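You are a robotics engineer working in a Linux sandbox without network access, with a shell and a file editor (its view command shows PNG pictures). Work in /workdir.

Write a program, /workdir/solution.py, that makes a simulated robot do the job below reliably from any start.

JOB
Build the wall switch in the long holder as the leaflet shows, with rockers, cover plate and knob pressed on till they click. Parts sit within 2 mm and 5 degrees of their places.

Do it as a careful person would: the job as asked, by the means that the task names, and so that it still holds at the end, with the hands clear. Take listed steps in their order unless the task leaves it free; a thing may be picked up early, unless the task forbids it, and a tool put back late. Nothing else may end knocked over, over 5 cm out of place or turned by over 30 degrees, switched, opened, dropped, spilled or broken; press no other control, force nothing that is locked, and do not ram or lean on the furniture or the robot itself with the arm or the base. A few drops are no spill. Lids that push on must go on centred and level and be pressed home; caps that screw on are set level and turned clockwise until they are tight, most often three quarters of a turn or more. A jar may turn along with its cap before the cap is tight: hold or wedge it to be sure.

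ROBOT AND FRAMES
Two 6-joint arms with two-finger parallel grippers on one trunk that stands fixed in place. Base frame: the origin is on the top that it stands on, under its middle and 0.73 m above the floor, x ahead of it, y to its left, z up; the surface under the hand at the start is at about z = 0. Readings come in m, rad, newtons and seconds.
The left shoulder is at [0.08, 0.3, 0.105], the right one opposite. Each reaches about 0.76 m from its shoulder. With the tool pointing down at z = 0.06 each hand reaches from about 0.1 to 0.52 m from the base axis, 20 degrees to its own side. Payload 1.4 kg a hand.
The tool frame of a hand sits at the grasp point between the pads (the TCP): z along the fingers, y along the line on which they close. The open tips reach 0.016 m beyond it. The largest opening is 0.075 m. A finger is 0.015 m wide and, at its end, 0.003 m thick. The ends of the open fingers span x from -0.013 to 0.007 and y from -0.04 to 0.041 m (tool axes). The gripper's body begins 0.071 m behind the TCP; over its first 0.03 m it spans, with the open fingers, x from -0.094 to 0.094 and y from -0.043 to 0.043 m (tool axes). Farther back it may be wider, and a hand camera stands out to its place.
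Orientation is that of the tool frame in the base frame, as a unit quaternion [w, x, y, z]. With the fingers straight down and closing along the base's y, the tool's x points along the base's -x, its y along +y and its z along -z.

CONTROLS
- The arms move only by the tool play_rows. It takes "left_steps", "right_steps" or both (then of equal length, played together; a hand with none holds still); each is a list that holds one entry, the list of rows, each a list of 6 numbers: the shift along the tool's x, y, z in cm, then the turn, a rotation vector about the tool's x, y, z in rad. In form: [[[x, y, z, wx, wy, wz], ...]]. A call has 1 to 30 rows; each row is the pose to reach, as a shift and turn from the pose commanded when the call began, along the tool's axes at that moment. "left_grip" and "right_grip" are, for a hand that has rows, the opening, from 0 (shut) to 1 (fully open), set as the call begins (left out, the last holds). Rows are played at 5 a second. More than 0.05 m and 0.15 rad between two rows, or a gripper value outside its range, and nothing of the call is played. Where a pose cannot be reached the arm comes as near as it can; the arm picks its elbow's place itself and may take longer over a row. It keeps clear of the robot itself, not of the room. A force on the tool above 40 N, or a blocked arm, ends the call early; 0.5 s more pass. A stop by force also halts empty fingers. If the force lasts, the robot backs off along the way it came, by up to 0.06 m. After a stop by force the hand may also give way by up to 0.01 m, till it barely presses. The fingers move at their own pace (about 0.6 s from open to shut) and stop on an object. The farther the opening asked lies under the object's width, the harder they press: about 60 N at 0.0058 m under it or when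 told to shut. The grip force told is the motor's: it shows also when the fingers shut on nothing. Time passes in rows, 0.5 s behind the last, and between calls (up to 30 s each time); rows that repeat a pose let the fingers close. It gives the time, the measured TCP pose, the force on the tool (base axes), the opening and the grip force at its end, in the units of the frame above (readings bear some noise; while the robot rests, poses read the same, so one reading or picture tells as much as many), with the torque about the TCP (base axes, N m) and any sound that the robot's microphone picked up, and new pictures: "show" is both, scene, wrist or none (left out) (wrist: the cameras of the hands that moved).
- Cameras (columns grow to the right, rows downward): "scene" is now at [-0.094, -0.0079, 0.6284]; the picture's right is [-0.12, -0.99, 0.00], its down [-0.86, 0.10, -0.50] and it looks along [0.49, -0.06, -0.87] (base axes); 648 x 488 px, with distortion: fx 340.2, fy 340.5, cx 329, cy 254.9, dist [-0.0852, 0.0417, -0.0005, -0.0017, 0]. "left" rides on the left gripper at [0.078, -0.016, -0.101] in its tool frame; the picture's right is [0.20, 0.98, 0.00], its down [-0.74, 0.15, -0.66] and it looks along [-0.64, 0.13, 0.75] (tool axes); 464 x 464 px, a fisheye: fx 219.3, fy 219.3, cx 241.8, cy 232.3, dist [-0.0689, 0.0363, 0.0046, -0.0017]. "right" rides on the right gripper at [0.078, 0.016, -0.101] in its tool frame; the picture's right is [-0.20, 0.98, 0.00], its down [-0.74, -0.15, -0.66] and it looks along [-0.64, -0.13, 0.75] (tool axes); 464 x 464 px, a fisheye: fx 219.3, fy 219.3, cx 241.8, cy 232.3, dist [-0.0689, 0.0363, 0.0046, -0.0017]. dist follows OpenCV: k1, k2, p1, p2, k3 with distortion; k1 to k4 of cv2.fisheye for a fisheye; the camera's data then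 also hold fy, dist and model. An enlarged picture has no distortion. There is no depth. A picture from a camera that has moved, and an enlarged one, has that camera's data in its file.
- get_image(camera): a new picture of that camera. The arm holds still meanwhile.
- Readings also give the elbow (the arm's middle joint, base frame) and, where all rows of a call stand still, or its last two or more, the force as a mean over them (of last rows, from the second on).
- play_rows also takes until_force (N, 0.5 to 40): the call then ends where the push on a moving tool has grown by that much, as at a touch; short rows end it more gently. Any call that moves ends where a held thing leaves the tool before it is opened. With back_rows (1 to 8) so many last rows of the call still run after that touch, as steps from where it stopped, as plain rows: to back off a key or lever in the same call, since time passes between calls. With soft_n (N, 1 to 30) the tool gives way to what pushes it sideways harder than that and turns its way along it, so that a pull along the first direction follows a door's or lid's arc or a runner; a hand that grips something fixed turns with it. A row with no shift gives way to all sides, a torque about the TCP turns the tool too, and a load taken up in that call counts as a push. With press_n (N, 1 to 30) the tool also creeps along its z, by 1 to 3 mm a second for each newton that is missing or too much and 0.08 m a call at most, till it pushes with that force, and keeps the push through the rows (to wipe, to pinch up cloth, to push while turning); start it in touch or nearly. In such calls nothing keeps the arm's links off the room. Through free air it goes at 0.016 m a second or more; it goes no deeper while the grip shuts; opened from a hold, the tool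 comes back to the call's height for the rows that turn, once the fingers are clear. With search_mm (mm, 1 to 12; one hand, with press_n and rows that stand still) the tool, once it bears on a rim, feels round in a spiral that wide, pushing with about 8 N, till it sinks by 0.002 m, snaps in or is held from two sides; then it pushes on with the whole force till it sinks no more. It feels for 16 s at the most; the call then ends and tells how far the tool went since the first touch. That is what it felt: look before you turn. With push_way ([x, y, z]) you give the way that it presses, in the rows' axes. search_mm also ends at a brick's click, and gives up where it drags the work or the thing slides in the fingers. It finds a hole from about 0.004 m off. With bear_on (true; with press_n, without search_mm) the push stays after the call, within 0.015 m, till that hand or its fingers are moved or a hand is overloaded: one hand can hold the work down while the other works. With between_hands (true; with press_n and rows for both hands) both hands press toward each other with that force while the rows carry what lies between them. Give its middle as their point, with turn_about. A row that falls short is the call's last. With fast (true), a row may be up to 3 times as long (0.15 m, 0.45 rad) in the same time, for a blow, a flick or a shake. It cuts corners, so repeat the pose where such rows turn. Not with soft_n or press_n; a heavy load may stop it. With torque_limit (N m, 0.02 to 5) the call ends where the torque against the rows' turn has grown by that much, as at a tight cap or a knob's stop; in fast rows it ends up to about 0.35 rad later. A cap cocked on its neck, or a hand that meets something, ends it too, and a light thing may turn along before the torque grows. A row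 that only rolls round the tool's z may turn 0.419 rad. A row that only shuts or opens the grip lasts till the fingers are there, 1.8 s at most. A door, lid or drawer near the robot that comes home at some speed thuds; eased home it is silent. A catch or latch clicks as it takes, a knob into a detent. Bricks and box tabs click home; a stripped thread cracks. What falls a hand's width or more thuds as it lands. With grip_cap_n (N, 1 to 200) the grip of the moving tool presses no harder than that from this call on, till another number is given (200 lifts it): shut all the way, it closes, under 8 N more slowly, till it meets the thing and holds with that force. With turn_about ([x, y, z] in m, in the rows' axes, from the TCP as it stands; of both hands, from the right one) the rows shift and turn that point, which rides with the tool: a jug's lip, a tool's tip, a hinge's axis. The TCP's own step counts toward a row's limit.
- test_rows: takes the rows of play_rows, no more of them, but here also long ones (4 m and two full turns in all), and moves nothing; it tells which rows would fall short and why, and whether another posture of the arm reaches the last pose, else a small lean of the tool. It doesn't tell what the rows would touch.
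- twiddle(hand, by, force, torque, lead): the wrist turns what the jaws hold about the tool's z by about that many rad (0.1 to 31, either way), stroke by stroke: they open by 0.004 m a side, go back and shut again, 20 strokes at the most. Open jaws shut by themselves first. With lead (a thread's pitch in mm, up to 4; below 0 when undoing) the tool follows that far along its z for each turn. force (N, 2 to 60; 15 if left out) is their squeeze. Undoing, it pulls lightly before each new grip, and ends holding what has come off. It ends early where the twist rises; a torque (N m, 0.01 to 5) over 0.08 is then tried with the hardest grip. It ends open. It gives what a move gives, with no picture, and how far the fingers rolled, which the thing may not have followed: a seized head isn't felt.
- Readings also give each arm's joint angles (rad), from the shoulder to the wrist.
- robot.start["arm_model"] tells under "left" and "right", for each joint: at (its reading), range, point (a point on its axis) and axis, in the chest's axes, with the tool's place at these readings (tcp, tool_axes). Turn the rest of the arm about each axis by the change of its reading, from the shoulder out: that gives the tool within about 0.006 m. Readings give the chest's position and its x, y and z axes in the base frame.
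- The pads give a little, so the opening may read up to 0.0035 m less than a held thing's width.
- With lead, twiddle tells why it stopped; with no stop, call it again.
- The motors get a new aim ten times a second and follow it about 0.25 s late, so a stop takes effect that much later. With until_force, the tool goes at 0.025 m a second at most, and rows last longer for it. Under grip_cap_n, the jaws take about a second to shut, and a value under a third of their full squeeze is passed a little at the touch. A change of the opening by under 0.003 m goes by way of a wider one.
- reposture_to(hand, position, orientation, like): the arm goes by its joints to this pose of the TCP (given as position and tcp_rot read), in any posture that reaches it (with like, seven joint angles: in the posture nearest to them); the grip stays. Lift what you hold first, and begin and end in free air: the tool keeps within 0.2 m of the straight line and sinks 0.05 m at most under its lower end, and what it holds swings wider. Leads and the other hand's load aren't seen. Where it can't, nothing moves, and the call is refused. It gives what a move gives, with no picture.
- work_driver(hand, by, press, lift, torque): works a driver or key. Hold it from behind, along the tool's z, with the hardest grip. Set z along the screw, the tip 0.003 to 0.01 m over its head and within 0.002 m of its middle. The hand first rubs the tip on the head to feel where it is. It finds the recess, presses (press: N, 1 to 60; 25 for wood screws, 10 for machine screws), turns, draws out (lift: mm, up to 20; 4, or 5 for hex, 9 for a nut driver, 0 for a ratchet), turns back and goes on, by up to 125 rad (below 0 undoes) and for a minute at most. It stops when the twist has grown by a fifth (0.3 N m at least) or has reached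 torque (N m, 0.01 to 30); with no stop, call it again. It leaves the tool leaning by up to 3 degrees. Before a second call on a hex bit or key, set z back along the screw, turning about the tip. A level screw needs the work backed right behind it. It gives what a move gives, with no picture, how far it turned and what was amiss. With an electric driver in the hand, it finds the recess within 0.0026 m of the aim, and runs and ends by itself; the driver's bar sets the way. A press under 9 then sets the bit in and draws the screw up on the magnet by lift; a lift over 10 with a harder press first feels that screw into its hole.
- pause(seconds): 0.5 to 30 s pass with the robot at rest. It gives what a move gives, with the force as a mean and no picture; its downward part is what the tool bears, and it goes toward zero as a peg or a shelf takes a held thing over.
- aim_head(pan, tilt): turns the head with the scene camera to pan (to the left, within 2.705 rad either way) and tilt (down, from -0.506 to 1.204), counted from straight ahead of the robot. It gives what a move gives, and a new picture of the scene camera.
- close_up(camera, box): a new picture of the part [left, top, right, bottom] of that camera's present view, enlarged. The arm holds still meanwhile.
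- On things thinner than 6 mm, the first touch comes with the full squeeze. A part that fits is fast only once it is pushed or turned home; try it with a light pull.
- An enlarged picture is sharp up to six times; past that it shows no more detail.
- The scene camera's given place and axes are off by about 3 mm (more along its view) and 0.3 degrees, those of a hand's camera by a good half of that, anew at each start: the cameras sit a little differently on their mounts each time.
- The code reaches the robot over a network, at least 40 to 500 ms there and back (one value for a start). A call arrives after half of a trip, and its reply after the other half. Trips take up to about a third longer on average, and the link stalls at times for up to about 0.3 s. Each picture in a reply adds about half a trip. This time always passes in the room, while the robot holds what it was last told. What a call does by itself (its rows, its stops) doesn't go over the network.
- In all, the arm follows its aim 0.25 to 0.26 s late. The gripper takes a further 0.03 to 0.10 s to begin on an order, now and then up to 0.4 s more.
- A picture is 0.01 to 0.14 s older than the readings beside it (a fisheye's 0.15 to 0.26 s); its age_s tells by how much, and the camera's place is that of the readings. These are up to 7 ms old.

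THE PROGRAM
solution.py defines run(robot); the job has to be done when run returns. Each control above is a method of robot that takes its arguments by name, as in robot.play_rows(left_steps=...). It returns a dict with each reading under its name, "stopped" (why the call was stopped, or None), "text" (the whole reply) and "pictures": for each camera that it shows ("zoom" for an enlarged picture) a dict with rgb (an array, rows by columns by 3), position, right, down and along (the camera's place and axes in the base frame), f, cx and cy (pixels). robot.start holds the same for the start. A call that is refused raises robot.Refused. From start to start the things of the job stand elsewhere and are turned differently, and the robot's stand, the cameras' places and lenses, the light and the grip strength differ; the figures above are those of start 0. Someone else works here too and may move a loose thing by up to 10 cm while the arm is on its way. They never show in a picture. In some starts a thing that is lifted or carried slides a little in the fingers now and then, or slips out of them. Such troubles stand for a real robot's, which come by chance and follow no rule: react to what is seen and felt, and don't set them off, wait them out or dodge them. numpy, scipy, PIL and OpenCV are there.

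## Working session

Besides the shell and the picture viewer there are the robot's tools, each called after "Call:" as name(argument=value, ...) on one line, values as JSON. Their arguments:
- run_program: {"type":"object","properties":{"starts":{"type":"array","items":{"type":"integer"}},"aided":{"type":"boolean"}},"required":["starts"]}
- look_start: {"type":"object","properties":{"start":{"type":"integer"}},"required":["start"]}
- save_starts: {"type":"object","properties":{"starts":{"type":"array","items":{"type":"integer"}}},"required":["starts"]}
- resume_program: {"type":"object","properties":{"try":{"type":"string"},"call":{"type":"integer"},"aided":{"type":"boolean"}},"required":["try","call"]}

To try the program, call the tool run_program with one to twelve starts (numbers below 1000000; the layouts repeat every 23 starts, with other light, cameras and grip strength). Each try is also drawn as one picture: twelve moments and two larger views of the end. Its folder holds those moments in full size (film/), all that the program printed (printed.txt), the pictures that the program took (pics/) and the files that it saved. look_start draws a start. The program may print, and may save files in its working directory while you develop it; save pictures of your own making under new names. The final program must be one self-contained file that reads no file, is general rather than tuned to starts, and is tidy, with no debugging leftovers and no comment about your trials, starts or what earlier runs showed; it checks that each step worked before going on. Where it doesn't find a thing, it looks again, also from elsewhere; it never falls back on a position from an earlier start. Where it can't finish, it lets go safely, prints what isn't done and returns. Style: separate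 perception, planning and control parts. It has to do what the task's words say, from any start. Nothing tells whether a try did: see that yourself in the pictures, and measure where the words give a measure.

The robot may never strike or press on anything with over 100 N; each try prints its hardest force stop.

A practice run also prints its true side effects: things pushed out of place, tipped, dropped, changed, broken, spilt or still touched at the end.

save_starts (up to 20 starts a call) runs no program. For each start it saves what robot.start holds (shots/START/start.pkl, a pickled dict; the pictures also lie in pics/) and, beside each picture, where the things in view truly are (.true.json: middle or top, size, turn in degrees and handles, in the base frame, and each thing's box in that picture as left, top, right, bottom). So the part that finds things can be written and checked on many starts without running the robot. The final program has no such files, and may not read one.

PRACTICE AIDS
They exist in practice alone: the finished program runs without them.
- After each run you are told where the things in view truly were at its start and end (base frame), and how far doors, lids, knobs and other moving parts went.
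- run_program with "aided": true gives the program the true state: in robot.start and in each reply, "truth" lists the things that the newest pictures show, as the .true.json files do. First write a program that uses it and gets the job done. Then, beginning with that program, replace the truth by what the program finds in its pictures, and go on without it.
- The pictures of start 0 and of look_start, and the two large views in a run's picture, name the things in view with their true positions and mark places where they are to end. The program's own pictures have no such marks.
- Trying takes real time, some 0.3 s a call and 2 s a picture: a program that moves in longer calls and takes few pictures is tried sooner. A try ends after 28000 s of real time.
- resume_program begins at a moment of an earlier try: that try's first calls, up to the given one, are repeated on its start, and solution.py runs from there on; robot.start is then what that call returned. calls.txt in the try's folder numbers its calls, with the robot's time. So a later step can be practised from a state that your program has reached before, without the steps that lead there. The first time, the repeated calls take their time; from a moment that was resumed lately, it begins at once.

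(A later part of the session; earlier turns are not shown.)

```bash
cd /workdir; mkdir -p snap/s15 && cp src/*.py snap/s15/; wc -l src/*.py; cat src/42_tumbled.py
```

```text
    28 src/00_head.py
   132 src/10_geometry.py
   115 src/20_shape.py
   186 src/25_kit.py
    66 src/27_hand.py
   230 src/30_view.py
   121 src/40_detect.py
   130 src/42_tumbled.py
    67 src/45_estimate.py
    86 src/50_kinematics.py
   133 src/55_steps.py
   450 src/57_plan.py
   240 src/60_arm.py
   111 src/65_scout.py
   429 src/70_fitter.py
  2524 total
BENCH_TOP = Solid(box_corners((-2, -2, -1), (2, 2, 0)))


class Window:
    """The edges that a picture has in a square round a point, but for those of known things."""

    def __init__(self, view, point, half, cell, known, screens):
        self.view, self.cell = view, cell
        self.centre = carry(inverse(view.pose), point)
        self.distance, self.sight = np.linalg.norm(self.centre), swung(UP, self.centre)
        ticks = np.arange(-half, half, cell)
        self.grid = carry(self.sight, np.insert(np.stack(np.meshgrid(ticks, ticks), axis=-1), 2, self.distance, axis=2))
        pixels, per_cell = view.pixels(self.grid), cell * view.focal[0] / self.distance
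        free = view.shows(pixels) & (KDTree(known.pixels).query(pixels)[0] > 1.2 * per_cell)
        for solid, margin in screens:
            free &= ~solid.hides(np.zeros(3), self.grid.reshape(-1, 3), margin).reshape(free.shape)
        tone = view.lookup(cv2.GaussianBlur(view.tone, (0, 0), max(0.3, 0.4 * per_cell)), pixels)
        self.matcher = Matcher(edge_field(tone, 0.8) * free, 12)

    def level_turns(self, kind):
        """For each of a part's stances, its turns in the window's axes when it lies level."""
        to_window = rigid((self.view.pose @ self.sight)[:3, :3].T)
        for stance in stances(kind):
            yaws = [0.0] if stance.round else np.arange(0, 2 * np.pi, 1.6 * self.cell / kind.radius)
            yield [to_window @ flat(yaw=yaw) @ rigid(stance.upright_axes[:3, :3]) for yaw in yaws]

    def leaning_turns(self, kind):
        """For each side from which a part looks different, its turns in the window's axes."""
        step, rolls = (10 if kind.large else 15) * DEG, np.arange(0, 2 * np.pi, 2.4 * self.cell / kind.radius)
        for polar in np.arange(step / 2, np.pi, step):
            for bearing in np.linspace(0, np.pi, 1 if kind.round else int(np.pi * np.sin(polar) / step) + 1, False):
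                turns = [flat(yaw=roll) @ rigid((0, polar, 0)) @ flat(yaw=bearing) for roll in rolls]
                yield [turn for turn in turns
                       if not kind.large or tilt_of(self.view.pose @ self.sight @ turn) < 45 * DEG]

    def scores(self, kind, turn):
        """How well a part with this turn matches, for each cell that its middle may lie in."""
        pose = raised(turn, self.distance) @ rigid(shift=-kind.size * UP / 2)
        places, directions, weights = kind.shape.seen_from(inverse(pose)[:3, 3])
        places, normals = carry(pose, places), unit((directions @ pose[:3, :3].T)[:, 1::-1] * (1, -1))
        outline = places[:, :2] * self.distance / places[:, 2:] / self.cell
        cells = np.unique(np.rint(outline / 2) @ (1, 1000), return_inverse=True)[1]
        weights = weights / (np.bincount(cells, weights)[cells] + 1)
        scores = self.matcher.scores(outline, normals, weights) * np.sqrt(weights.sum())
        return scores[:len(self.grid), :len(self.grid)]

    def guesses(self, kind, groups):
        """Poses in the camera's axes at which a part may lie with one of these turns, the likeliest first."""
        found = []
        for turns in filter(None, groups):
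            scores = np.array([self.scores(kind, turn) for turn in turns])
            for score, r, c in peaks_of(scores.max(axis=0), 16, 3, 0.08):
                pose = raised(turns[scores[:, r, c].argmax()], self.distance) @ rigid(shift=-kind.size * UP / 2)
                found.append((score, swung(self.centre, self.grid[r, c]) @ self.sight @ pose))
        return [pose for _, pose in sorted(found, key=lambda guess: -guess[0])]


def evidence(view, shape, pose, known, screens):
    """Millimetres of a shape's edges that a picture has, less those that it lacks.

    Edges that merge count once, and those that lie along the trace of known things prove nothing.
    """
    traced = trace(view, shape, pose, screens)
    scale = view.focal[0] * MM / np.linalg.norm(pose[:3, 3])
    crowd = np.maximum(1 - cdist(traced.pixels, traced.pixels) / (2 * scale), 0).sum(axis=1)
    parallel = np.abs(traced.normals @ known.normals.T) > 0.9
    gaps = cdist(traced.pixels, known.pixels).min(axis=1, where=parallel, initial=np.inf) / scale
    votes = np.minimum(2 * edge_hits(view, traced, pose) - 1, np.clip(gaps - 1, 0, 1))
    return float(2 * np.sqrt(traced.weights) / crowd @ votes)


def settled(pose, points, eye, ground, rise):
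    """A pose drawn back along the line of sight by a rise, and then moved on till these points meet the ground."""
    points = carry(pose, points)
    ray = unit(points.mean(axis=0) - eye)
    travel = rise / ray[2]
    for _ in range(40):
        gap = ground.clearance(balls_of(points + travel * ray, 0))
        if gap < 0.05 * MM:
            break
        travel += gap
    return rigid(shift=travel * ray) @ pose


def as_it_lies(view, kind, fit, merit, ground, alone):
    """The sighting for a fit of a part: in its nearest stance, and level if it is about level.

    A part that lies alone has nothing to lean on, and so is taken for level more readily.
    """
    spins = [view.pose @ fit.pose @ flat(yaw=yaw * DEG) for yaw in range(0, 360, 4 if kind.round else 180)]
    stance, pose = min(((stance, spin @ inverse(stance.upright_axes)) for stance in stances(kind) for spin in spins),
                       key=lambda option: tilt_of(option[1]))
    part = Sighting(stance, pose, fit.support, merit - min(tilt_of(pose) / DEG, 15))
    if tilt_of(pose) * kind.radius < (8 if alone else 4) * MM and (alone or stance.righted or pose[2, 3] < 6 * MM):
        underside = [stance.size * (x, y, 0) for x, y in itertools.product((-0.3, 0, 0.3), repeat=2)]
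        level = flat(*part.middle - stance.size * UP / 2, yaw_of(pose))
        part.pose = settled(level, underside, view.pose[:3, 3], ground, 10 * MM)
    return part


def find_tumbled(view, kind, point, half, bench, screens, tries, least):
    """The sightings of a part within a square round a point, however it lies on the bench."""
    to_camera, corners = inverse(view.pose), kind.shape.solids[0].corners
    core = np.vstack([share * corners + (1 - share) * corners.mean(axis=0) for share in (0.25, 0.5, 0.75)])
    scene = Group((thing.kind.shape, thing.pose) for thing in bench.things)
    known, props, ground = trace(view, scene, to_camera), Obstacles(scene.solids), Obstacles([BENCH_TOP, *scene.solids])
    taken = [solid for part in bench.loose if not part.kind.large and not kind.large
             for solid in part.kind.solids(to_camera @ part.pose)]
    screens = [*screens, (bench.board.moved(to_camera), 0.0)]

    def plausible(pose):
        points = carry(pose, core)
        return (BULK_TINTS[kind.tint].fits(colour_at(view, points))
                and not any(solid.hides(np.zeros(3), 1.2 * points, 2 * MM).mean() > 0.8 for solid in taken))

    def gap(pose, obstacles):
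        return abs(obstacles.clearance(balls_of(carry(view.pose @ pose, [*core, *kind.corners, *kind.footprint]), 0)))

    window, found = Window(view, point, half, (2.4 if kind.large else 1.3) * MM, known, screens), []
    blurs = np.geomspace(max(1.5, 1.2 * window.cell * view.focal[0] / window.distance), 0.9, 9)
    for turns, tilt in ((window.level_turns(kind), 1 * DEG), (window.leaning_turns(kind), 12 * DEG)):
        for guess in itertools.islice(filter(plausible, window.guesses(kind, turns)), tries):
            pose = settled(view.pose @ guess, core, view.pose[:3, 3], ground, 70 * MM)
            to_bench = transfer(rigid(pose[:3, :3]))
            sureness = to_bench.T @ sureness_of(5 * MM, 5 * MM, tilt, 12 * DEG) @ to_bench
            fit = fit_shape(view, kind.shape, to_camera @ pose, sureness, screens=screens, blurs=blurs)
            if fit.support > 0.6 and fit.share > 0.5 and plausible(fit.pose) and gap(fit.pose, ground) < 10 * MM:
                merit = evidence(view, kind.shape, fit.pose, known, screens)
                found.append(as_it_lies(view, kind, fit, merit, ground, alone=gap(fit.pose, props) > 8 * MM))
    return [part for part in found if part.merit > least * (6 if kind.large else 1)]
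```

```bash
cd /workdir; cat src/70_fitter.py
```

```text
class Builder:
    """Carries out the leaflet's steps and checks each of them."""

    ATTEMPTS = 20
    AROUND = ((0, 0), (0, 1), (0, -1), (-1, 1), (-1, -1), (1, 0))
    CIRCUITS = ((70, 30), 0.27), ((-10, -50, -90), 0.27), ((100, 50, 0, -50, -85), *Planner.AT_FOOT)
    HUNT = [(1, 150), (2, 150), (1, 1000), *((ring, 100) for ring in range(3, 9))]    # ring, guesses for each square
    FIXED = spread_of(0.01 * MM, 0.01 * MM, 0.01 * DEG, 0.01 * DEG)
    LEVEL = spread_of(2.5 * MM, 0.2 * MM, 0.05 * DEG, 2 * DEG)
    PERCHED = spread_of(3 * MM, 3 * MM, 2 * DEG, 2 * DEG)

    def __init__(self, robot):
        self.rig = Rig(robot)
        self.arms = [Arm(self.rig, side) for side in HANDS]
        self.scout = Scout(self.rig, self.arms)
        self.bench = self.planner = None
        self.resting = set()
        self.upset = set()    # the kinds of which a part may have tipped over

    # Finding things ---------------------------------------------------------------------

    def survey(self):
        """Finds what stands fixed: the fingers in their cameras' pictures, the holder and the leaflet."""
        for arm in self.arms:
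            arm.move(Planner.drawn_in(arm, raised_to(arm.tool, 0.15), 0.26))
            arm.find_fingers()
        holder = self.scout.find_holder()
        self.bench = Bench(holder, self.scout.find_leaflet(holder))
        self.planner = Planner(self.bench, self.arms)

    def search(self):
        """Looks for the loose parts: from the head, and from the hands for those that it misses."""
        for arm in self.arms:
            self.rest(arm)
        self.scout.scan_from_head(self.bench)
        for circuit, arm in itertools.product(self.CIRCUITS, self.arms):
            for lookout in self.planner.lookouts(arm, *circuit) if self.bench.missing else ():
                if self.bench.missing and self.bench.covers(lookout[:3, 3], 0.08):
                    with suppress(Setback):
                        self.wake(arm)
                        self.travel(arm, lookout, opening=WIDEST)
                        self.scout.scan_from_hand(self.bench, arm, self.bench.missing, self.AROUND)

    def look_around(self, arm, kind, point):
        """Looks for an upright part round a point; whether one more was found."""
        self.travel(arm, self.planner.facing(arm, point), opening=WIDEST)
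        return self.scout.scan_from_hand(self.bench, arm, [kind], self.AROUND)

    def hunt(self, kind, point):
        """Looks for a fallen part in ever wider rings; a hand looks where the head suspects it or cannot see."""
        self.upset.add(kind)
        for ring, tries in self.HUNT:
            for arm in self.arms:
                self.rest(arm)
            spots = [suspect.middle for suspect in self.scout.suspects(self.bench, kind, point, ring, tries)[:2]]
            spots += self.scout.blind_spots(self.bench, point) if ring == 2 else []
            if any(self.visit(kind, spot) for spot in spots):
                return

    def visit(self, kind, point):
        """Looks for a fallen part at a point with one hand, or else the other; whether it is there."""
        stretch = {arm: abs(np.linalg.norm(point - arm.linkage.foot) - 0.25) for arm in self.arms}
        for arm in sorted(self.arms, key=stretch.get)[:2 if max(stretch.values()) < 0.35 else 1]:
            with suppress(Setback):
                self.wake(arm)
                self.travel(arm, self.planner.facing(arm, point), opening=WIDEST)
                part = max(self.examine(arm, kind, point), key=merit_of, default=None)
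                if part and not self.bench.refutes(part):
                    self.bench.loose.append(part)
                    return True
        return False

    def examine(self, arm, kind, point):
        """The ways in which a fallen part may lie; near the holder, the hand first takes its bearings from that."""
        if apart(self.bench.holder, rigid(shift=point)) < HOLDER.radius + 20 * MM:
            with suppress(Setback):
                self.sight_assembly(arm, arm.close_up(self.bench.holder[:3, 3], 0.11), self.bench.holder)
        return self.scout.examine(self.bench, arm, kind, point)

    def glimpse(self, arm, part):
        """Corrects a hand's pose by a loose part; whether the part is where it was seen."""
        doubt = np.sqrt(np.trace(arm.error.spread_at(inverse(part.pose) @ arm.tool)[:2, :2]))
        view = arm.close_up(part.middle, part.kind.radius + 16 * MM + 2 * doubt)
        hiding = self.bench.assembly + (arm.held.solids(arm.tool @ arm.hold) if arm.held else [])
        screens = [(solid.moved(inverse(arm.camera)), -2 * MM * part.perched) for solid in hiding]
        pose = arm.sight(view, part.kind.shape, part.pose, self.PERCHED if part.perched else self.LEVEL, screens)
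        if pose is not None:
            part.pose = pose
        return pose is not None

    def locate(self, arm, part):
        """Finds a loose part under the hand again; if it has gone, it looks for it."""
        if not self.glimpse(arm, part):
            self.bench.forget(part)
            if part.kind.upright in self.upset:
                self.hunt(part.kind.upright, part.middle)
            else:
                self.look_around(arm, part.kind, part.middle)
            raise Setback(f"the {part.kind.name} is not where it was seen")

    def reconsider(self, arm, part):
        """Checks from this side how a part lies that may have tipped over; it takes clear evidence to overrule."""
        with self.bench.lacking(part):
            found = self.examine(arm, part.kind.upright, part.middle)
        seen = max(found, key=lambda other: other.merit + 8 * lie_alike(other, part), default=part)
        if not lie_alike(seen, part):
            self.bench.loose[self.bench.loose.index(part)] = seen
            raise Setback(f"the {part.kind.name} lies otherwise than it seemed")

    def sight_assembly(self, arm, view, origin, hiding=()):
        """Corrects a hand's pose by the holder and the parts in it."""
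        group = Group(((seat.kind.shape, inverse(origin) @ seat.pose) for seat in self.bench.filled), play=0.7 * MM)
        screens = [(solid.moved(inverse(arm.camera)), 0.7 * MM) for solid in hiding]
        if arm.sight(view, group, origin, self.FIXED, screens, least=0.6) is None:
            raise Setback("the holder cannot be made out from the hand")

    def refine(self, arm, view, seat, hiding=()):
        """Measures where in its play a fitted part sits."""
        others = [solid for other in self.bench.filled[self.bench.filled.index(seat) + 1:]
                  for solid in other.kind.solids(other.pose)]
        screens = arm.screens() + [(solid.moved(inverse(view.pose)), 0.4 * MM) for solid in [*hiding, *others]]
        sureness = sureness_of(0.4 * MM, 0.01 * MM, 0.01 * DEG, 0.4 * MM / seat.kind.radius)
        to_camera = inverse(view.pose)
        fit = fit_shape(view, seat.kind.shape, to_camera @ seat.place, sureness, to_camera @ seat.pose, screens,
                        blurs=(2, 1.5, 1, 1))
        if fit.support > 0.6 and fit.share > 0.35:
            shift = view.pose @ fit.pose @ inverse(seat.pose)
            for other in self.bench.filled:
                if seat in other.stack:
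                    other.pose = shift @ other.pose

    def watch(self, leg, seat, refine=False, pressed=False):
        """How far the held part is from its place, as six numbers in the seat's axes.

        With refine, the parts under it are measured anew; pressed tells that it is down in its seat.
        """
        arm = leg.arm
        self.check_hold(arm)
        view = arm.close_up((arm.tool @ arm.hold)[:3, 3], max(52 * MM, seat.kind.radius + 20 * MM))
        arm.find_hold(view, self.bench.assembly, shaded=pressed)
        self.sight_assembly(arm, view, seat.place, seat.kind.solids(arm.tool @ arm.hold))
        for lower in seat.base.stack[1:] if refine else ():
            self.refine(arm, view, lower, seat.kind.solids(arm.tool @ arm.hold))
        return offset_of(inverse(seat.place) @ arm.tool @ arm.hold @ inverse(leg.turn))

    # Moving -----------------------------------------------------------------------------

    def travel(self, arm, goal, **options):
        routes = (self.planner.route(arm, goal, margins) for margins in Planner.MARGINS)
        route = next(filter(None, routes), None)
        if route is None:
            raise Setback(f"the {arm.side} arm has no clear way")
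        self.resting.discard(arm)
        arm.move(*route, **options)

    def rest(self, arm):
        if arm not in self.resting:
            self.travel(arm, self.planner.rest_poses[arm])
            self.resting.add(arm)

    def wake(self, arm):
        """Clears the other arm away; the first time, measures this arm's error on the holder."""
        for other in self.arms:
            if other is not arm:
                self.rest(other)
        if not arm.calibrated:
            self.travel(arm, self.planner.facing(arm, self.bench.holder[:3, 3]), opening=WIDEST)
            arm.calibrated = True
            if arm.fingers_support < 0.88:
                arm.find_fingers()
            self.sight_assembly(arm, arm.close_up(self.bench.holder[:3, 3], 0.13), self.bench.holder)

    # Handling ---------------------------------------------------------------------------

    @staticmethod
    def check_hold(arm):
        if not arm.holds():
            raise Setback(f"the {arm.held.name} is not in the fingers")

    def fetch(self, leg):
        """Picks a loose part up."""
        arm, part = leg.arm, leg.part
        self.wake(arm)
        hover = part.kind.size[2] - part.kind.tips_mm * MM + 20 * MM
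        try:
            self.travel(arm, self.planner.aloft(arm, part.pose @ leg.grasp), opening=leg.opening, fine=True)
            if part.kind.upright in self.upset:
                self.reconsider(arm, part)
            self.locate(arm, part)
            arm.move(*steps_between(arm.tool, raised(part.pose @ leg.grasp, hover), 12 * MM, 1.0), fine=True)
            self.locate(arm, part)
            self.grab(leg)
        except Setback:
            part.failed_grasps.append((arm.side, leg.grasp))
            raise
        self.bench.loose.remove(part)
        if way := self.planner.way_out(arm):
            arm.move(*way)
        arm.lift(24 * MM)
        self.check_hold(arm)

    def grab(self, leg):
        """Lowers the open fingers round a part and shuts them."""
        arm, part = leg.arm, leg.part
        for patience in (1, 1, 1.3, 1.7, 2.2):
            arm.move(part.pose @ leg.grasp, fine=True)
            self.locate(arm, part)
            miss = offset_of(inverse(part.pose) @ arm.tool @ inverse(leg.grasp))
            if (np.abs(miss) < patience * np.array([2 * MM, 2 * MM, 1 * MM, 1.5 * DEG, 3 * DEG, 2.5 * DEG])).all():
                break
        else:
            raise Setback(f"the fingers did not get round the {part.kind.name}")
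        arm.grip(0)
        arm.held, arm.hold = part.kind, between_pads(part.kind, inverse(arm.tool) @ part.pose)

    def bring(self, arm, pose):
        """Carries the held part high over a pose, and sees how it sits in the fingers before it comes down."""
        self.travel(arm, self.planner.aloft(arm, pose @ inverse(arm.hold)))
        self.check_hold(arm)
        with suppress(Setback):
            arm.find_hold(arm.close_up((arm.tool @ arm.hold)[:3, 3], max(52 * MM, arm.held.radius + 25 * MM)))

    def over_seat(self, leg, seat, height, aside=(0, 0)):
        """The tool pose that has the held part at a height over its place."""
        grasp = leg.turn @ inverse(leg.arm.hold)
        slid = np.abs(offset_of(leg.grasp @ leg.arm.hold))
        if slid[2] > 4.5 * MM or slid[4] > 12 * DEG or leg.arm.slack(raised(seat.place @ grasp, height)) < 0:
            raise Setback(f"the {seat.kind.name} has shifted too far in the fingers")
        return seat.place @ flat(*aside, height) @ grasp

    def line_up(self, leg, seat, aside):
        """Brings the held part to rest just above what guides it."""
        height = (seat.kind.entry_mm + 3) * MM
        turn = min(1.5 * DEG, 0.45 * MM / seat.kind.radius)
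        for patience in (1, 1.2, 1.5, 1.8, 2.2, 2.6, 3.5):
            leg.arm.move(self.over_seat(leg, seat, height, aside), fine=True)
            miss = self.watch(leg, seat) - (*aside, height, 0, 0, 0)
            if (np.abs(miss) < patience * np.array([0.6 * MM, 0.6 * MM, 2 * MM, DEG, DEG, turn])).all():
                return
        raise Setback(f"the {seat.kind.name} could not be lined up")

    def push_home(self, leg, seat, clicks):
        """Lowers the lined-up part, and presses harder only once it is nearly home; whether it went in."""
        arm, kind = leg.arm, seat.kind
        for force, seconds, near in ((4, 1.6 + kind.entry_mm / 9, 1.8 * MM), (10, 1.6, 3 * MM), (20, 2, 3.4 * MM)):
            arm.press(force, seconds)
            if kind.clicks and self.rig.clicks > clicks:
                return True
            miss = self.watch(leg, seat, pressed=True)
            height = miss[2] + np.abs(miss[3:5]) @ kind.size[1::-1] / 2
            if not kind.clicks and height < near:
                return True
            if height > min(kind.entry_mm - 1, 7) * MM:
                over_rim = miss[2] - kind.entry_mm * MM
                if not kind.clicks and not kind.large and 0.7 * MM < abs(over_rim) < 4 * MM:
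                    arm.lower_hold(0.7 * over_rim)
                return False
        return kind.clicks and height < 0.8 * MM

    def insert(self, leg, seat):
        """Takes the held part to its seat and fits it."""
        arm, hover, clicks = leg.arm, (seat.kind.entry_mm + 22) * MM, self.rig.clicks
        self.bring(arm, raised(seat.place, hover) @ leg.turn)
        arm.move(self.over_seat(leg, seat, hover), fine=True)
        for aside in np.array([(0, 0), (0, 0), (-0.8, 0), (0.8, 0), (0, 0.7), (0, -0.7)]) * MM:
            self.watch(leg, seat, refine=True)
            self.line_up(leg, seat, aside)
            if self.push_home(leg, seat, clicks):
                return
            arm.lift(12 * MM + (raised(seat.place, seat.kind.entry_mm * MM) - arm.tool @ arm.hold)[2, 3])
        raise Setback(f"the {seat.kind.name} did not go in")

    @staticmethod
    def let_go(arm):
        arm.held = arm.hold = None
        arm.grip(min(WIDEST, arm.opening + 12 * MM))
        arm.lift(30 * MM)

    def inspect(self, arm, seat):
        """How far from its place a hand's camera shows a seat's part, as six numbers."""
        view = arm.close_up(seat.place[:3, 3], max(60 * MM, seat.kind.radius + 20 * MM))
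        self.sight_assembly(arm, view, seat.place, seat.kind.solids(seat.place))
        screens = arm.screens() + [(solid.moved(inverse(view.pose)), 0.0) for solid in self.bench.assembly]
        fit = seek_shape(view, seat.kind.shape, inverse(view.pose) @ seat.place,
                         sureness_of(0.5 * MM, 3 * MM, 3 * DEG, 1.5 * DEG), 6 * MM, screens, slop=0.3 * MM)
        if fit.support < 0.6:
            raise Setback(f"no {seat.kind.name} is seen in its place")
        return offset_of(inverse(seat.place) @ view.pose @ fit.pose)

    def check_seat(self, arm, seat):
        """Looks at a seat from a few heights; how far from its place its part sits, or None if none is seen."""
        misses = []
        for _ in range(3):
            with suppress(Setback):
                misses.append(self.inspect(arm, seat))
                if is_home(misses[-1]):
                    break
            arm.lift(15 * MM)
        return misses[-1] if misses else None

    def confirm(self, arm, seat):
        """Checks, with the hand clear, that a part has stayed where it was pressed; a click holds it there."""
        miss = self.check_seat(arm, seat)
        if miss is not None and is_home(miss):
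            seat.pose = seat.place @ flat(*np.clip(miss[:2], -0.4 * MM, 0.4 * MM))
        elif miss is not None and not seat.kind.clicks:
            self.bench.loose.append(Sighting(seat.kind, nudged(seat.place, miss), 1.0))
            raise Setback(f"the {seat.kind.name} sits askew")
        elif miss is None and self.look_around(arm, seat.kind, seat.place[:3, 3]):
            raise Setback(f"the {seat.kind.name} has come out again")
        else:
            seat.pose = seat.place

    def set_down(self, arm, place):
        """Stands the held part on the bench."""
        kind = arm.held
        self.bring(arm, place)
        arm.move(raised(place, 20 * MM) @ inverse(arm.hold))
        arm.move(raised(place, 6 * MM) @ inverse(arm.hold))
        arm.press(4, 2.4)
        pose = arm.tool @ arm.hold
        self.bench.note([Sighting(kind, flat(*pose[:2, 3], 0, yaw_of(pose)), 1.0)])
        self.let_go(arm)

    def rake(self, arm, stroke):
        """Pushes a part out of a corner with the held cover plate, puts the plate down and finds the part again."""
        part = stroke.part
        way = [inverse(part.pose) @ pose for pose in path_through(stroke.way, 6 * MM)]
        self.bring(arm, part.pose @ way[0])
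        for height in (40 * MM, 8 * MM, 6 * MM):
            with suppress(Setback):
                self.glimpse(arm, part)
            arm.move(raised(part.pose @ way[0], height) @ inverse(arm.hold), fine=True)
        arm.press(3, 2.4)
        level = (arm.tool @ arm.hold)[2, 3] + 1.5 * MM
        tools = [raised(part.pose @ pose, level) @ inverse(arm.hold) for pose in way]
        for piece in itertools.batched(tools, 4):
            arm.move(*piece, until_force=25)
        part.pose = stroke.goal
        arm.lift(30 * MM)
        self.set_down(arm, self.planner.parking_for(arm))
        self.bench.loose.remove(part)
        self.look_around(arm, part.kind.upright, part.middle)

    def recover(self):
        """After a setback: stands a part that is still held on the bench, or looks for one that has slipped out."""
        for arm in self.arms:
            if arm.holds():
                with suppress(Setback):
                    arm.lift(20 * MM)
                self.set_down(arm, self.planner.parking_for(arm))
            elif arm.held:
                kind, point = arm.held.upright, arm.tool[:3, 3]
                self.let_go(arm)
                self.hunt(kind, point)

    # The job ----------------------------------------------------------------------------

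    def choose(self, seat):
        """The next leg toward filling a seat; where there is none, it looks for the loose parts anew."""
        for _ in range(3):
            if leg := self.planner.next_leg(seat):
                return leg
            for part in self.bench.stock(seat.kind):
                self.bench.forget(part)
            self.search()
            if seat.kind in self.bench.missing:
                self.hunt(seat.kind, seat.place[:3, 3])
                self.bench.patience += 2
        return self.planner.next_leg(seat)

    def advance(self, leg, seat):
        """Does one errand toward filling a seat."""
        self.fetch(leg)
        arm = leg.arm
        if leg.spot is not None:
            self.set_down(arm, leg.spot)
        elif leg.stroke:
            self.rake(arm, leg.stroke)
        elif arm.held.righted:
            arm.held, arm.hold = arm.held.righted, arm.hold @ arm.held.righted_axes
            self.set_down(arm, self.planner.parking_for(arm))
        else:
            self.insert(leg, seat)
            self.let_go(arm)
            self.confirm(arm, seat)

    def fill(self, seat):
        """Runs errands till a seat has its part."""
        for _ in range(self.ATTEMPTS):
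            try:
                self.recover()
                if not (leg := self.choose(seat)):
                    break
                self.advance(leg, seat)
            except (Setback, ValueError, cv2.error) as setback:
                print(f"{seat.kind.name}: {setback}")
            if seat.pose is not None:
                return
        raise Setback(f"the {seat.kind.name} could not be fitted")

    def build(self):
        self.survey()
        for seat in self.bench.empty:
            self.fill(seat)

    def finish(self):
        """Leaves the hands empty and clear of the work."""
        for _ in range(3):
            with suppress(Setback):
                self.recover()
        for arm in self.arms if self.planner else ():
            with suppress(Setback):
                if arm.holds():
                    arm.press(3, 5)
                    self.let_go(arm)
                self.rest(arm)


def run(robot):
    builder = Builder(robot)
    try:
        builder.build()
    except Setback as setback:
        print(f"Stopped: {setback}.")
    finally:
        builder.finish()
    left = builder.bench.empty if builder.bench else leaflet_steps(None)[1:]
    print("Not fitted: " + ", ".join(seat.kind.name for seat in left) if left else "The wall switch is built.")
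```

```bash
cd /workdir; cat dev/hooks.py; ls runs/045_start183 runs/045_start183/tum runs/045_start183/state | head -150; grep -n "held thing" runs/045_start183/log.txt
```

```text
# debugging hooks, exec'd at the end of the program's namespace
import pickle, time, os, functools, traceback
np.set_printoptions(precision=2, suppress=True, linewidth=220)
STD=('clock','left_','right_','chest','head','left joints','right joints')
G={}
def o6(T):
    o=offset_of(T) if np.ndim(T)==2 else T; return np.r_[o[:3]*1000,o[3:]/DEG]
def log(*a): print(G['S'].n,G['S'].last['clock'],*a,file=G['log'],flush=True)
class Spy:
    def __init__(s,robot):
        s._r=robot; s.start=robot.start; s.Refused=robot.Refused; s.n=0; s.last=robot.start; s.truth={}; s.rec=open('rec.pkl','wb'); os.makedirs('dbg',exist_ok=True); s.f=open('calls.log','w')
    def __getattr__(s,name):
        if name.startswith('__'): raise AttributeError(name)
        def call(**kw):
            try: r=getattr(s._r,name)(**kw)
            finally: s.n+=1
            if 'left_position' in r: s.last=r
            if r.get('truth'): s.truth=r['truth']
            extra=[l for l in r['text'].split('\n') if not l.startswith(STD)] if name not in('close_up','get_image') else []
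            a={k:(f"{len(v[0])}x{np.round(v[0][-1],2).tolist()}" if k.endswith('steps') else np.round(v,2).tolist() if not isinstance(v,str) else v) for k,v in kw.items()}
            h='left' if 'left_steps' in kw else 'right' if 'right_steps' in kw else None
            print(s.n,s.last['clock'],name,a,(r[h+'_position'],r[h+'_wrist_force'],r[h+'_grip_width'],r[h+'_joint angles']) if h and name=='play_rows' else '',extra,file=s.f,flush=True)
            if (extra or r.get('stopped')) and name=='play_rows': log('   #',r.get('stopped') or '',' | '.join(extra)[:200])
            return r
        return call
def draw(view,shape,pose,screens,img):
    t=trace(view,shape,pose,screens)
    if len(t.index):
        for p,b in zip(t.pixels,match_edges(view,t,1.0)[1]): cv2.circle(img,(int(round(p[0]*8)),int(round(p[1]*8))),6,(0,255,0) if b>0.5 else (255,0,255),-1,cv2.LINE_AA,3)
    return img
def dump(view): cv2.imwrite(f"dbg/{G['S'].n:03d}.jpg",cv2.putText(view.dbg.copy(),str(G['S'].n),(3,14),0,.5,(255,255,0))[...,::-1],[1,80])
def canvas(view):
    if not hasattr(view,'dbg'): view.dbg=view.rgb.copy()
    return view.dbg
NAMES={id(k.shape):k.name for k in (HOLDER,FRAME,BODY,DIMMER,SLIDER,RED_ROCKER,COVER,KNOB)}; NAMES[id(LEAFLET)]='leaflet'
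_seek=seek_shape
def seek_shape(view,shape,exp,sure,reach,screens=(),*a,**k):
    f=_seek(view,shape,exp,sure,reach,screens,*a,**k); G.setdefault('sup',[]).append(round(float(f.support),2)); G['fit']=f; G['view']=view
    draw(view,shape,f.pose,screens,canvas(view)); dump(view)
    what=[(NAMES.get(id(m[0])),m[1]) for m in shape.members] if isinstance(shape,Group) else NAMES.get(id(shape),'fingers')
    pickle.dump(dict(n=G['S'].n,tag=G.get('tag'),what=what,exp=exp,sure=sure,reach=reach,screens=[(s.planes.astype('f4'),m) for s,m in screens],a=a,pose=f.pose,info=f.information,support=f.support,cam=view.pose,
        read={k:v for k,v in G['S'].last.items() if k.startswith(('left_','right_'))}),G['S'].rec); G['S'].rec.flush()
    return f
_find=find_parts
def find_parts(view,kinds,*a,**k):
    t=time.process_time(); r=_find(view,kinds,*a,**k); canvas(view)
    for p in r: draw(view,p.kind.shape,inverse(view.pose)@p.pose,(),view.dbg)
    dump(view); log('   find',[brief(p) for p in r][:6]); return r
_tum=find_tumbled
def find_tumbled(view,kind,point,half,others,screens,*a,**k):
    t=time.process_time(); R=_tum(view,kind,point,half,others,screens,*a,**k); r=max(R,key=merit_of,default=None); canvas(view); os.makedirs('tum',exist_ok=True)
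    pickle.dump(dict(view={k:v for k,v in view.__dict__.items() if k not in('tone','dbg')},kind=kind.name,point=point,half=half,others=[(o.kind.name,stances(o.kind.upright).index(o.kind),o.pose) for o in others.things],screens=[(s.planes,m) for s,m in screens],truth=G['S'].truth),open(f"tum/{G['S'].n:03d}.pkl",'wb'))
    if r: draw(view,r.kind.shape,inverse(view.pose)@r.pose,(),view.dbg)
    dump(view)
    if r or view.width<500: log('   tumbled','hand' if view.width<500 else 'head',r and brief(r),r and 'merit %.0f'%r.merit,'%.0fs'%(time.process_time()-t),r and 'rival %.0f'%max((p.merit for p in R if not lie_alike(p,r)),default=0))
    return R
def st(k): return ('','/side','/inv','/end')[stances(k.upright).index(k)]
def brief(p): return f"{p.kind.name.split()[-1] if 'rocker' not in p.kind.name else p.kind.upright.name[:3]}{st(p.kind)} {p.pose[0,3]*1000:.0f},{p.pose[1,3]*1000:.0f}{',%.0f'%(yaw_of(p.pose)/DEG) if p.kind.righted else ''}{' z%.0f t%.0f'%(p.pose[2,3]*1000,tilt_of(p.pose)/DEG) if p.perched else ''} {p.support:.2f}"
def sups(): return G.pop('sup',[])
def hook(cls,name,after=None,before=None):
    if not hasattr(cls,name): return
    f=getattr(cls,name)
    def g(s,*a,**k):
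        if before: before(s,*a,**k)
        old=G.get('tag'); G['tag']=name
        try: r=f(s,*a,**k)
        except Setback as e:
            if not getattr(e,'told',0): log('!! SETBACK in',name,':',e,sups()); e.told=1
            raise
        finally: G['tag']=old
        if after: after(s,r,*a,**k)
        return r
    setattr(cls,name,g)
def legtext(l): return 'None' if l is None else f"{l.arm.side} {brief(l.part)} turn {yaw_of(l.grasp)/DEG:.0f} lean {np.arcsin(-l.grasp[2,0])/DEG:.0f} cant {np.arcsin(l.grasp[2,1])/DEG:.0f} open {l.opening*1000:.0f} cost {l.cost:.1f}"+(f" RELAY {o6(l.spot)[[0,1,5]].round()}" if l.spot is not None else '')+(f" STROKE {[o6(w)[[0,1,5]].round().astype(int).tolist() for w in l.stroke.way]} blade {inverse(l.grasp)[0,3]*1000:.0f} part to {o6(l.stroke.goal)[[0,1]].round()} cost {l.stroke.cost:.1f}" if l.stroke else '')
class Pk(pickle.Pickler):
    def persistent_id(s,o):
        if isinstance(o,Spy): return 'spy'
        if isinstance(o,Kind): return 'Kstances(%s)[%d]'%(next(n for n,v in globals().items() if v is o.upright),stances(o.upright).index(o))
        if isinstance(o,type) and globals().get(o.__name__) is o and o.__module__==Spy.__module__: return 'K'+o.__name__
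class Up(pickle.Unpickler):
    def persistent_load(s,i): return G['S'] if i=='spy' else eval(i[1:])
def save(b):
    os.makedirs('state',exist_ok=True)
    for v in b.rig.lenses.values(): v.__dict__.pop('dbg',None)
    keep={k:(v.rgb,v.tone) for k,v in b.rig.lenses.items()}
    for v in b.rig.lenses.values(): v.rgb=v.tone=None
    r=b.rig.readings; b.rig.readings=None
    try: Pk(open(f"state/{G['S'].n}.pkl",'wb')).dump(b)
    finally:
        b.rig.readings=r
        for k,v in b.rig.lenses.items(): v.rgb,v.tone=keep[k]
def truth_of(kind,near):
    T=[t for t in G['S'].truth if t['name']==kind.name]
    return min(((t['centre'],t['yaw'],t['tilt']) for t in T),key=lambda t:np.linalg.norm(t[0]-near[:3,3]),default='')
err=lambda a:o6(a.error.offset(a.angles)).round(1)
hook(Arm,'find_fingers',lambda s,r:log('fingers',s.side,r,s.mount[:3,3]*1000,sups()))
hook(Scout,'find_holder',lambda s,r:log('holder',o6(r)[[0,1,5]]))
hook(Scout,'find_leaflet',lambda s,r,h:log('leaflet',o6(inverse(h)@r)[[0,1,5]],sups()))
hook(Scout,'scan_from_head',lambda s,r,b,*a:log('HEAD SCAN',len(b.loose),[brief(p) for p in b.loose],'missing',[k.name for k in b.missing]))
hook(Builder,'search',lambda s,r,*a:log('SEARCHED',len(s.bench.loose),'missing',[k.name for k in s.bench.missing]))
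hook(Builder,'fill',before=lambda s,seat:(log('==',s.bench.seats.index(seat),seat.kind.name),save(s)))
hook(Builder,'recover',before=lambda s:save(s))
hook(Planner,'next_leg',lambda s,r,seat:log('LEG',legtext(r),'%.1fs'%(time.process_time()-G['t'])),lambda *a:G.update(t=time.process_time()))
hook(Planner,'rest_pose',lambda s,r,a:log('rest',a.side,r[:3,3]))
hook(Builder,'wake',lambda s,r,a:G.get('sup') and log('wake',a.side,'err',err(a),sups()))
hook(Builder,'locate',lambda s,r,a,p,*_:log('  locate',sups(),'miss',o6(inverse(p.pose)@a.tool@inverse(G['leg'].grasp)).round(1),'moved',o6(inverse(G['p0'])@p.pose)[[0,1,5]].round(1),'jump',o6(inverse(G['t0'])@a.tool).round(1)),lambda s,a,p,*_:G.update(t0=a.tool,p0=p.pose))
hook(Builder,'fetch',lambda s,r,l:log('  got',round(l.arm.opening*1000,1),'hold',o6(l.grasp@l.arm.hold).round(1),'err',err(l.arm)),lambda s,l:G.update(leg=l))
hook(Builder,'watch',lambda s,r,l,seat,**k:log('  watch',G['tag'],sups(),'miss',o6(r).round(1),'hold',o6(l.grasp@l.arm.hold).round(1),'jump',o6(inverse(G['t0'])@l.arm.tool).round(1),'Fz',l.arm.reading('wrist_force')[2]),lambda s,l,seat,**k:G.update(t0=l.arm.tool))
hook(Builder,'push_home',lambda s,r,l,seat,*_:log('  PUSH',seat.kind.name,r))
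hook(Builder,'inspect',lambda s,r,a,seat:log('  CONFIRM' if r is not None else '  UNSEEN',seat.kind.name,sups(),o6(r).round(1) if r is not None else '',truth_of(seat.kind,seat.place)))
hook(Builder,'confirm')
hook(Builder,'rake',lambda s,r,*a:log('  RAKED'))
hook(Builder,'glimpse',lambda s,r,a,p:a.held and log('  glimpse',r,sups(),'jump',o6(inverse(G['t1'])@a.tool).round(1)),lambda s,a,p:G.update(t1=a.tool))
hook(Arm,'press',lambda s,r,*a,**k:G.get('tag')=='rake' and log('  touch',o6(s.tool@s.hold).round(1)))
hook(Builder,'hunt',lambda s,r,k,p:log('HUNTED',[brief(q) for q in s.bench.loose if q.kind.upright is k][-1:],'truth',[(t['centre'],t['yaw'],t['tilt']) for t in G['S'].truth if t['name']==k.name]))
hook(Planner,'parking_for',lambda s,r,a:log('  park',st(a.held),o6(r).round(),'lean %.0f'%(lean_of(r@inverse(a.hold))/DEG)))
hook(Builder,'bring',lambda s,r,a,p:log('  bring',sups(),'hold',o6(G['leg'].grasp@a.hold).round(1) if 'leg' in G else ''))
for _n in ('line_up','insert','set_down','advance','survey','finish','grab','look_around','reconsider'): hook(Builder,_n)
hook(Builder,'set_down',lambda s,r,*a:log('  set down',sups()))
def _route(s,arm,goal,margin,_r=Planner.route):
    t=time.process_time(); r=_r(s,arm,goal,margin); t=time.process_time()-t
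    if r is None or t>1: log('   route',arm.side,goal[:3,3],margin,r and len(r),'%.1fs'%t)
    return r
Planner.route=_route
_run=run
def run(robot):
    G['S']=S=Spy(robot); G['log']=open('log.txt','w'); t=time.time()
    if 'state' in OPT:
        S.n=int(os.path.basename(OPT['state'])[:-4]); old=Up(open(OPT['state'],'rb')).load(); old.rig.readings=S.start; old.bench.__dict__.setdefault("unseen",[]); old.bench.__dict__.setdefault("patience",2)
        Builder.__init__=lambda s,r:s.__dict__.update(old.__dict__); Builder.survey=lambda s:setattr(s,'planner',Planner(s.bench,s.arms))
    if 'patch' in OPT: exec(open(OPT['patch']).read(),globals())
    try: _run(S)
    except BaseException: log('CRASH',traceback.format_exc()); raise
    log('END real %.0f cpu %.0f'%(time.time()-t,time.process_time()))
hook(Planner,'way_out',lambda s,r,a:r and log('  WAY OUT',((r[-1]-r[0])[:2,3]*1000).round()))
runs/045_start183:
calls.log
calls.txt
dbg
film
film.png
log.txt
pics
printed.txt
rec.pkl
solution.py
state
tum

runs/045_start183/state:
106.pkl
124.pkl
140.pkl
159.pkl
161.pkl
180.pkl
182.pkl
201.pkl
203.pkl
220.pkl
222.pkl
245.pkl
250.pkl
255.pkl
274.pkl
276.pkl
295.pkl
297.pkl
316.pkl
318.pkl
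337.pkl
49.pkl
7.pkl
82.pkl

runs/045_start183/tum:
128.pkl
129.pkl
130.pkl
131.pkl
132.pkl
133.pkl
134.pkl
135.pkl
136.pkl
138.pkl
140.pkl
143.pkl
149.pkl
150.pkl
151.pkl
152.pkl
153.pkl
154.pkl
155.pkl
156.pkl
157.pkl
159.pkl
161.pkl
164.pkl
170.pkl
171.pkl
172.pkl
173.pkl
174.pkl
175.pkl
176.pkl
177.pkl
178.pkl
180.pkl
182.pkl
185.pkl
191.pkl
192.pkl
193.pkl
194.pkl
195.pkl
196.pkl
197.pkl
198.pkl
199.pkl
201.pkl
203.pkl
206.pkl
210.pkl
211.pkl
212.pkl
213.pkl
214.pkl
215.pkl
216.pkl
217.pkl
218.pkl
220.pkl
222.pkl
225.pkl
231.pkl
232.pkl
233.pkl
234.pkl
235.pkl
236.pkl
237.pkl
238.pkl
239.pkl
241.pkl
245.pkl
250.pkl
255.pkl
260.pkl
264.pkl
265.pkl
266.pkl
267.pkl
268.pkl
269.pkl
270.pkl
271.pkl
272.pkl
274.pkl
276.pkl
279.pkl
285.pkl
286.pkl
287.pkl
288.pkl
289.pkl
290.pkl
291.pkl
292.pkl
293.pkl
295.pkl
297.pkl
300.pkl
306.pkl
307.pkl
308.pkl
309.pkl
310.pkl
311.pkl
312.pkl
313.pkl
314.pkl
316.pkl
318.pkl
85:124 207.3    # stopped in row 1 (right hand): the held thing left the tool; the commanded pose is now the measured one stopped in row 1 (right hand): the held thing left the tool; the commanded pose is now the measured one
86:124 207.3 !! SETBACK in set_down : the right arm was stopped: stopped in row 1 (right hand): the held thing left the tool; the commanded pose is now the measured one []
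```

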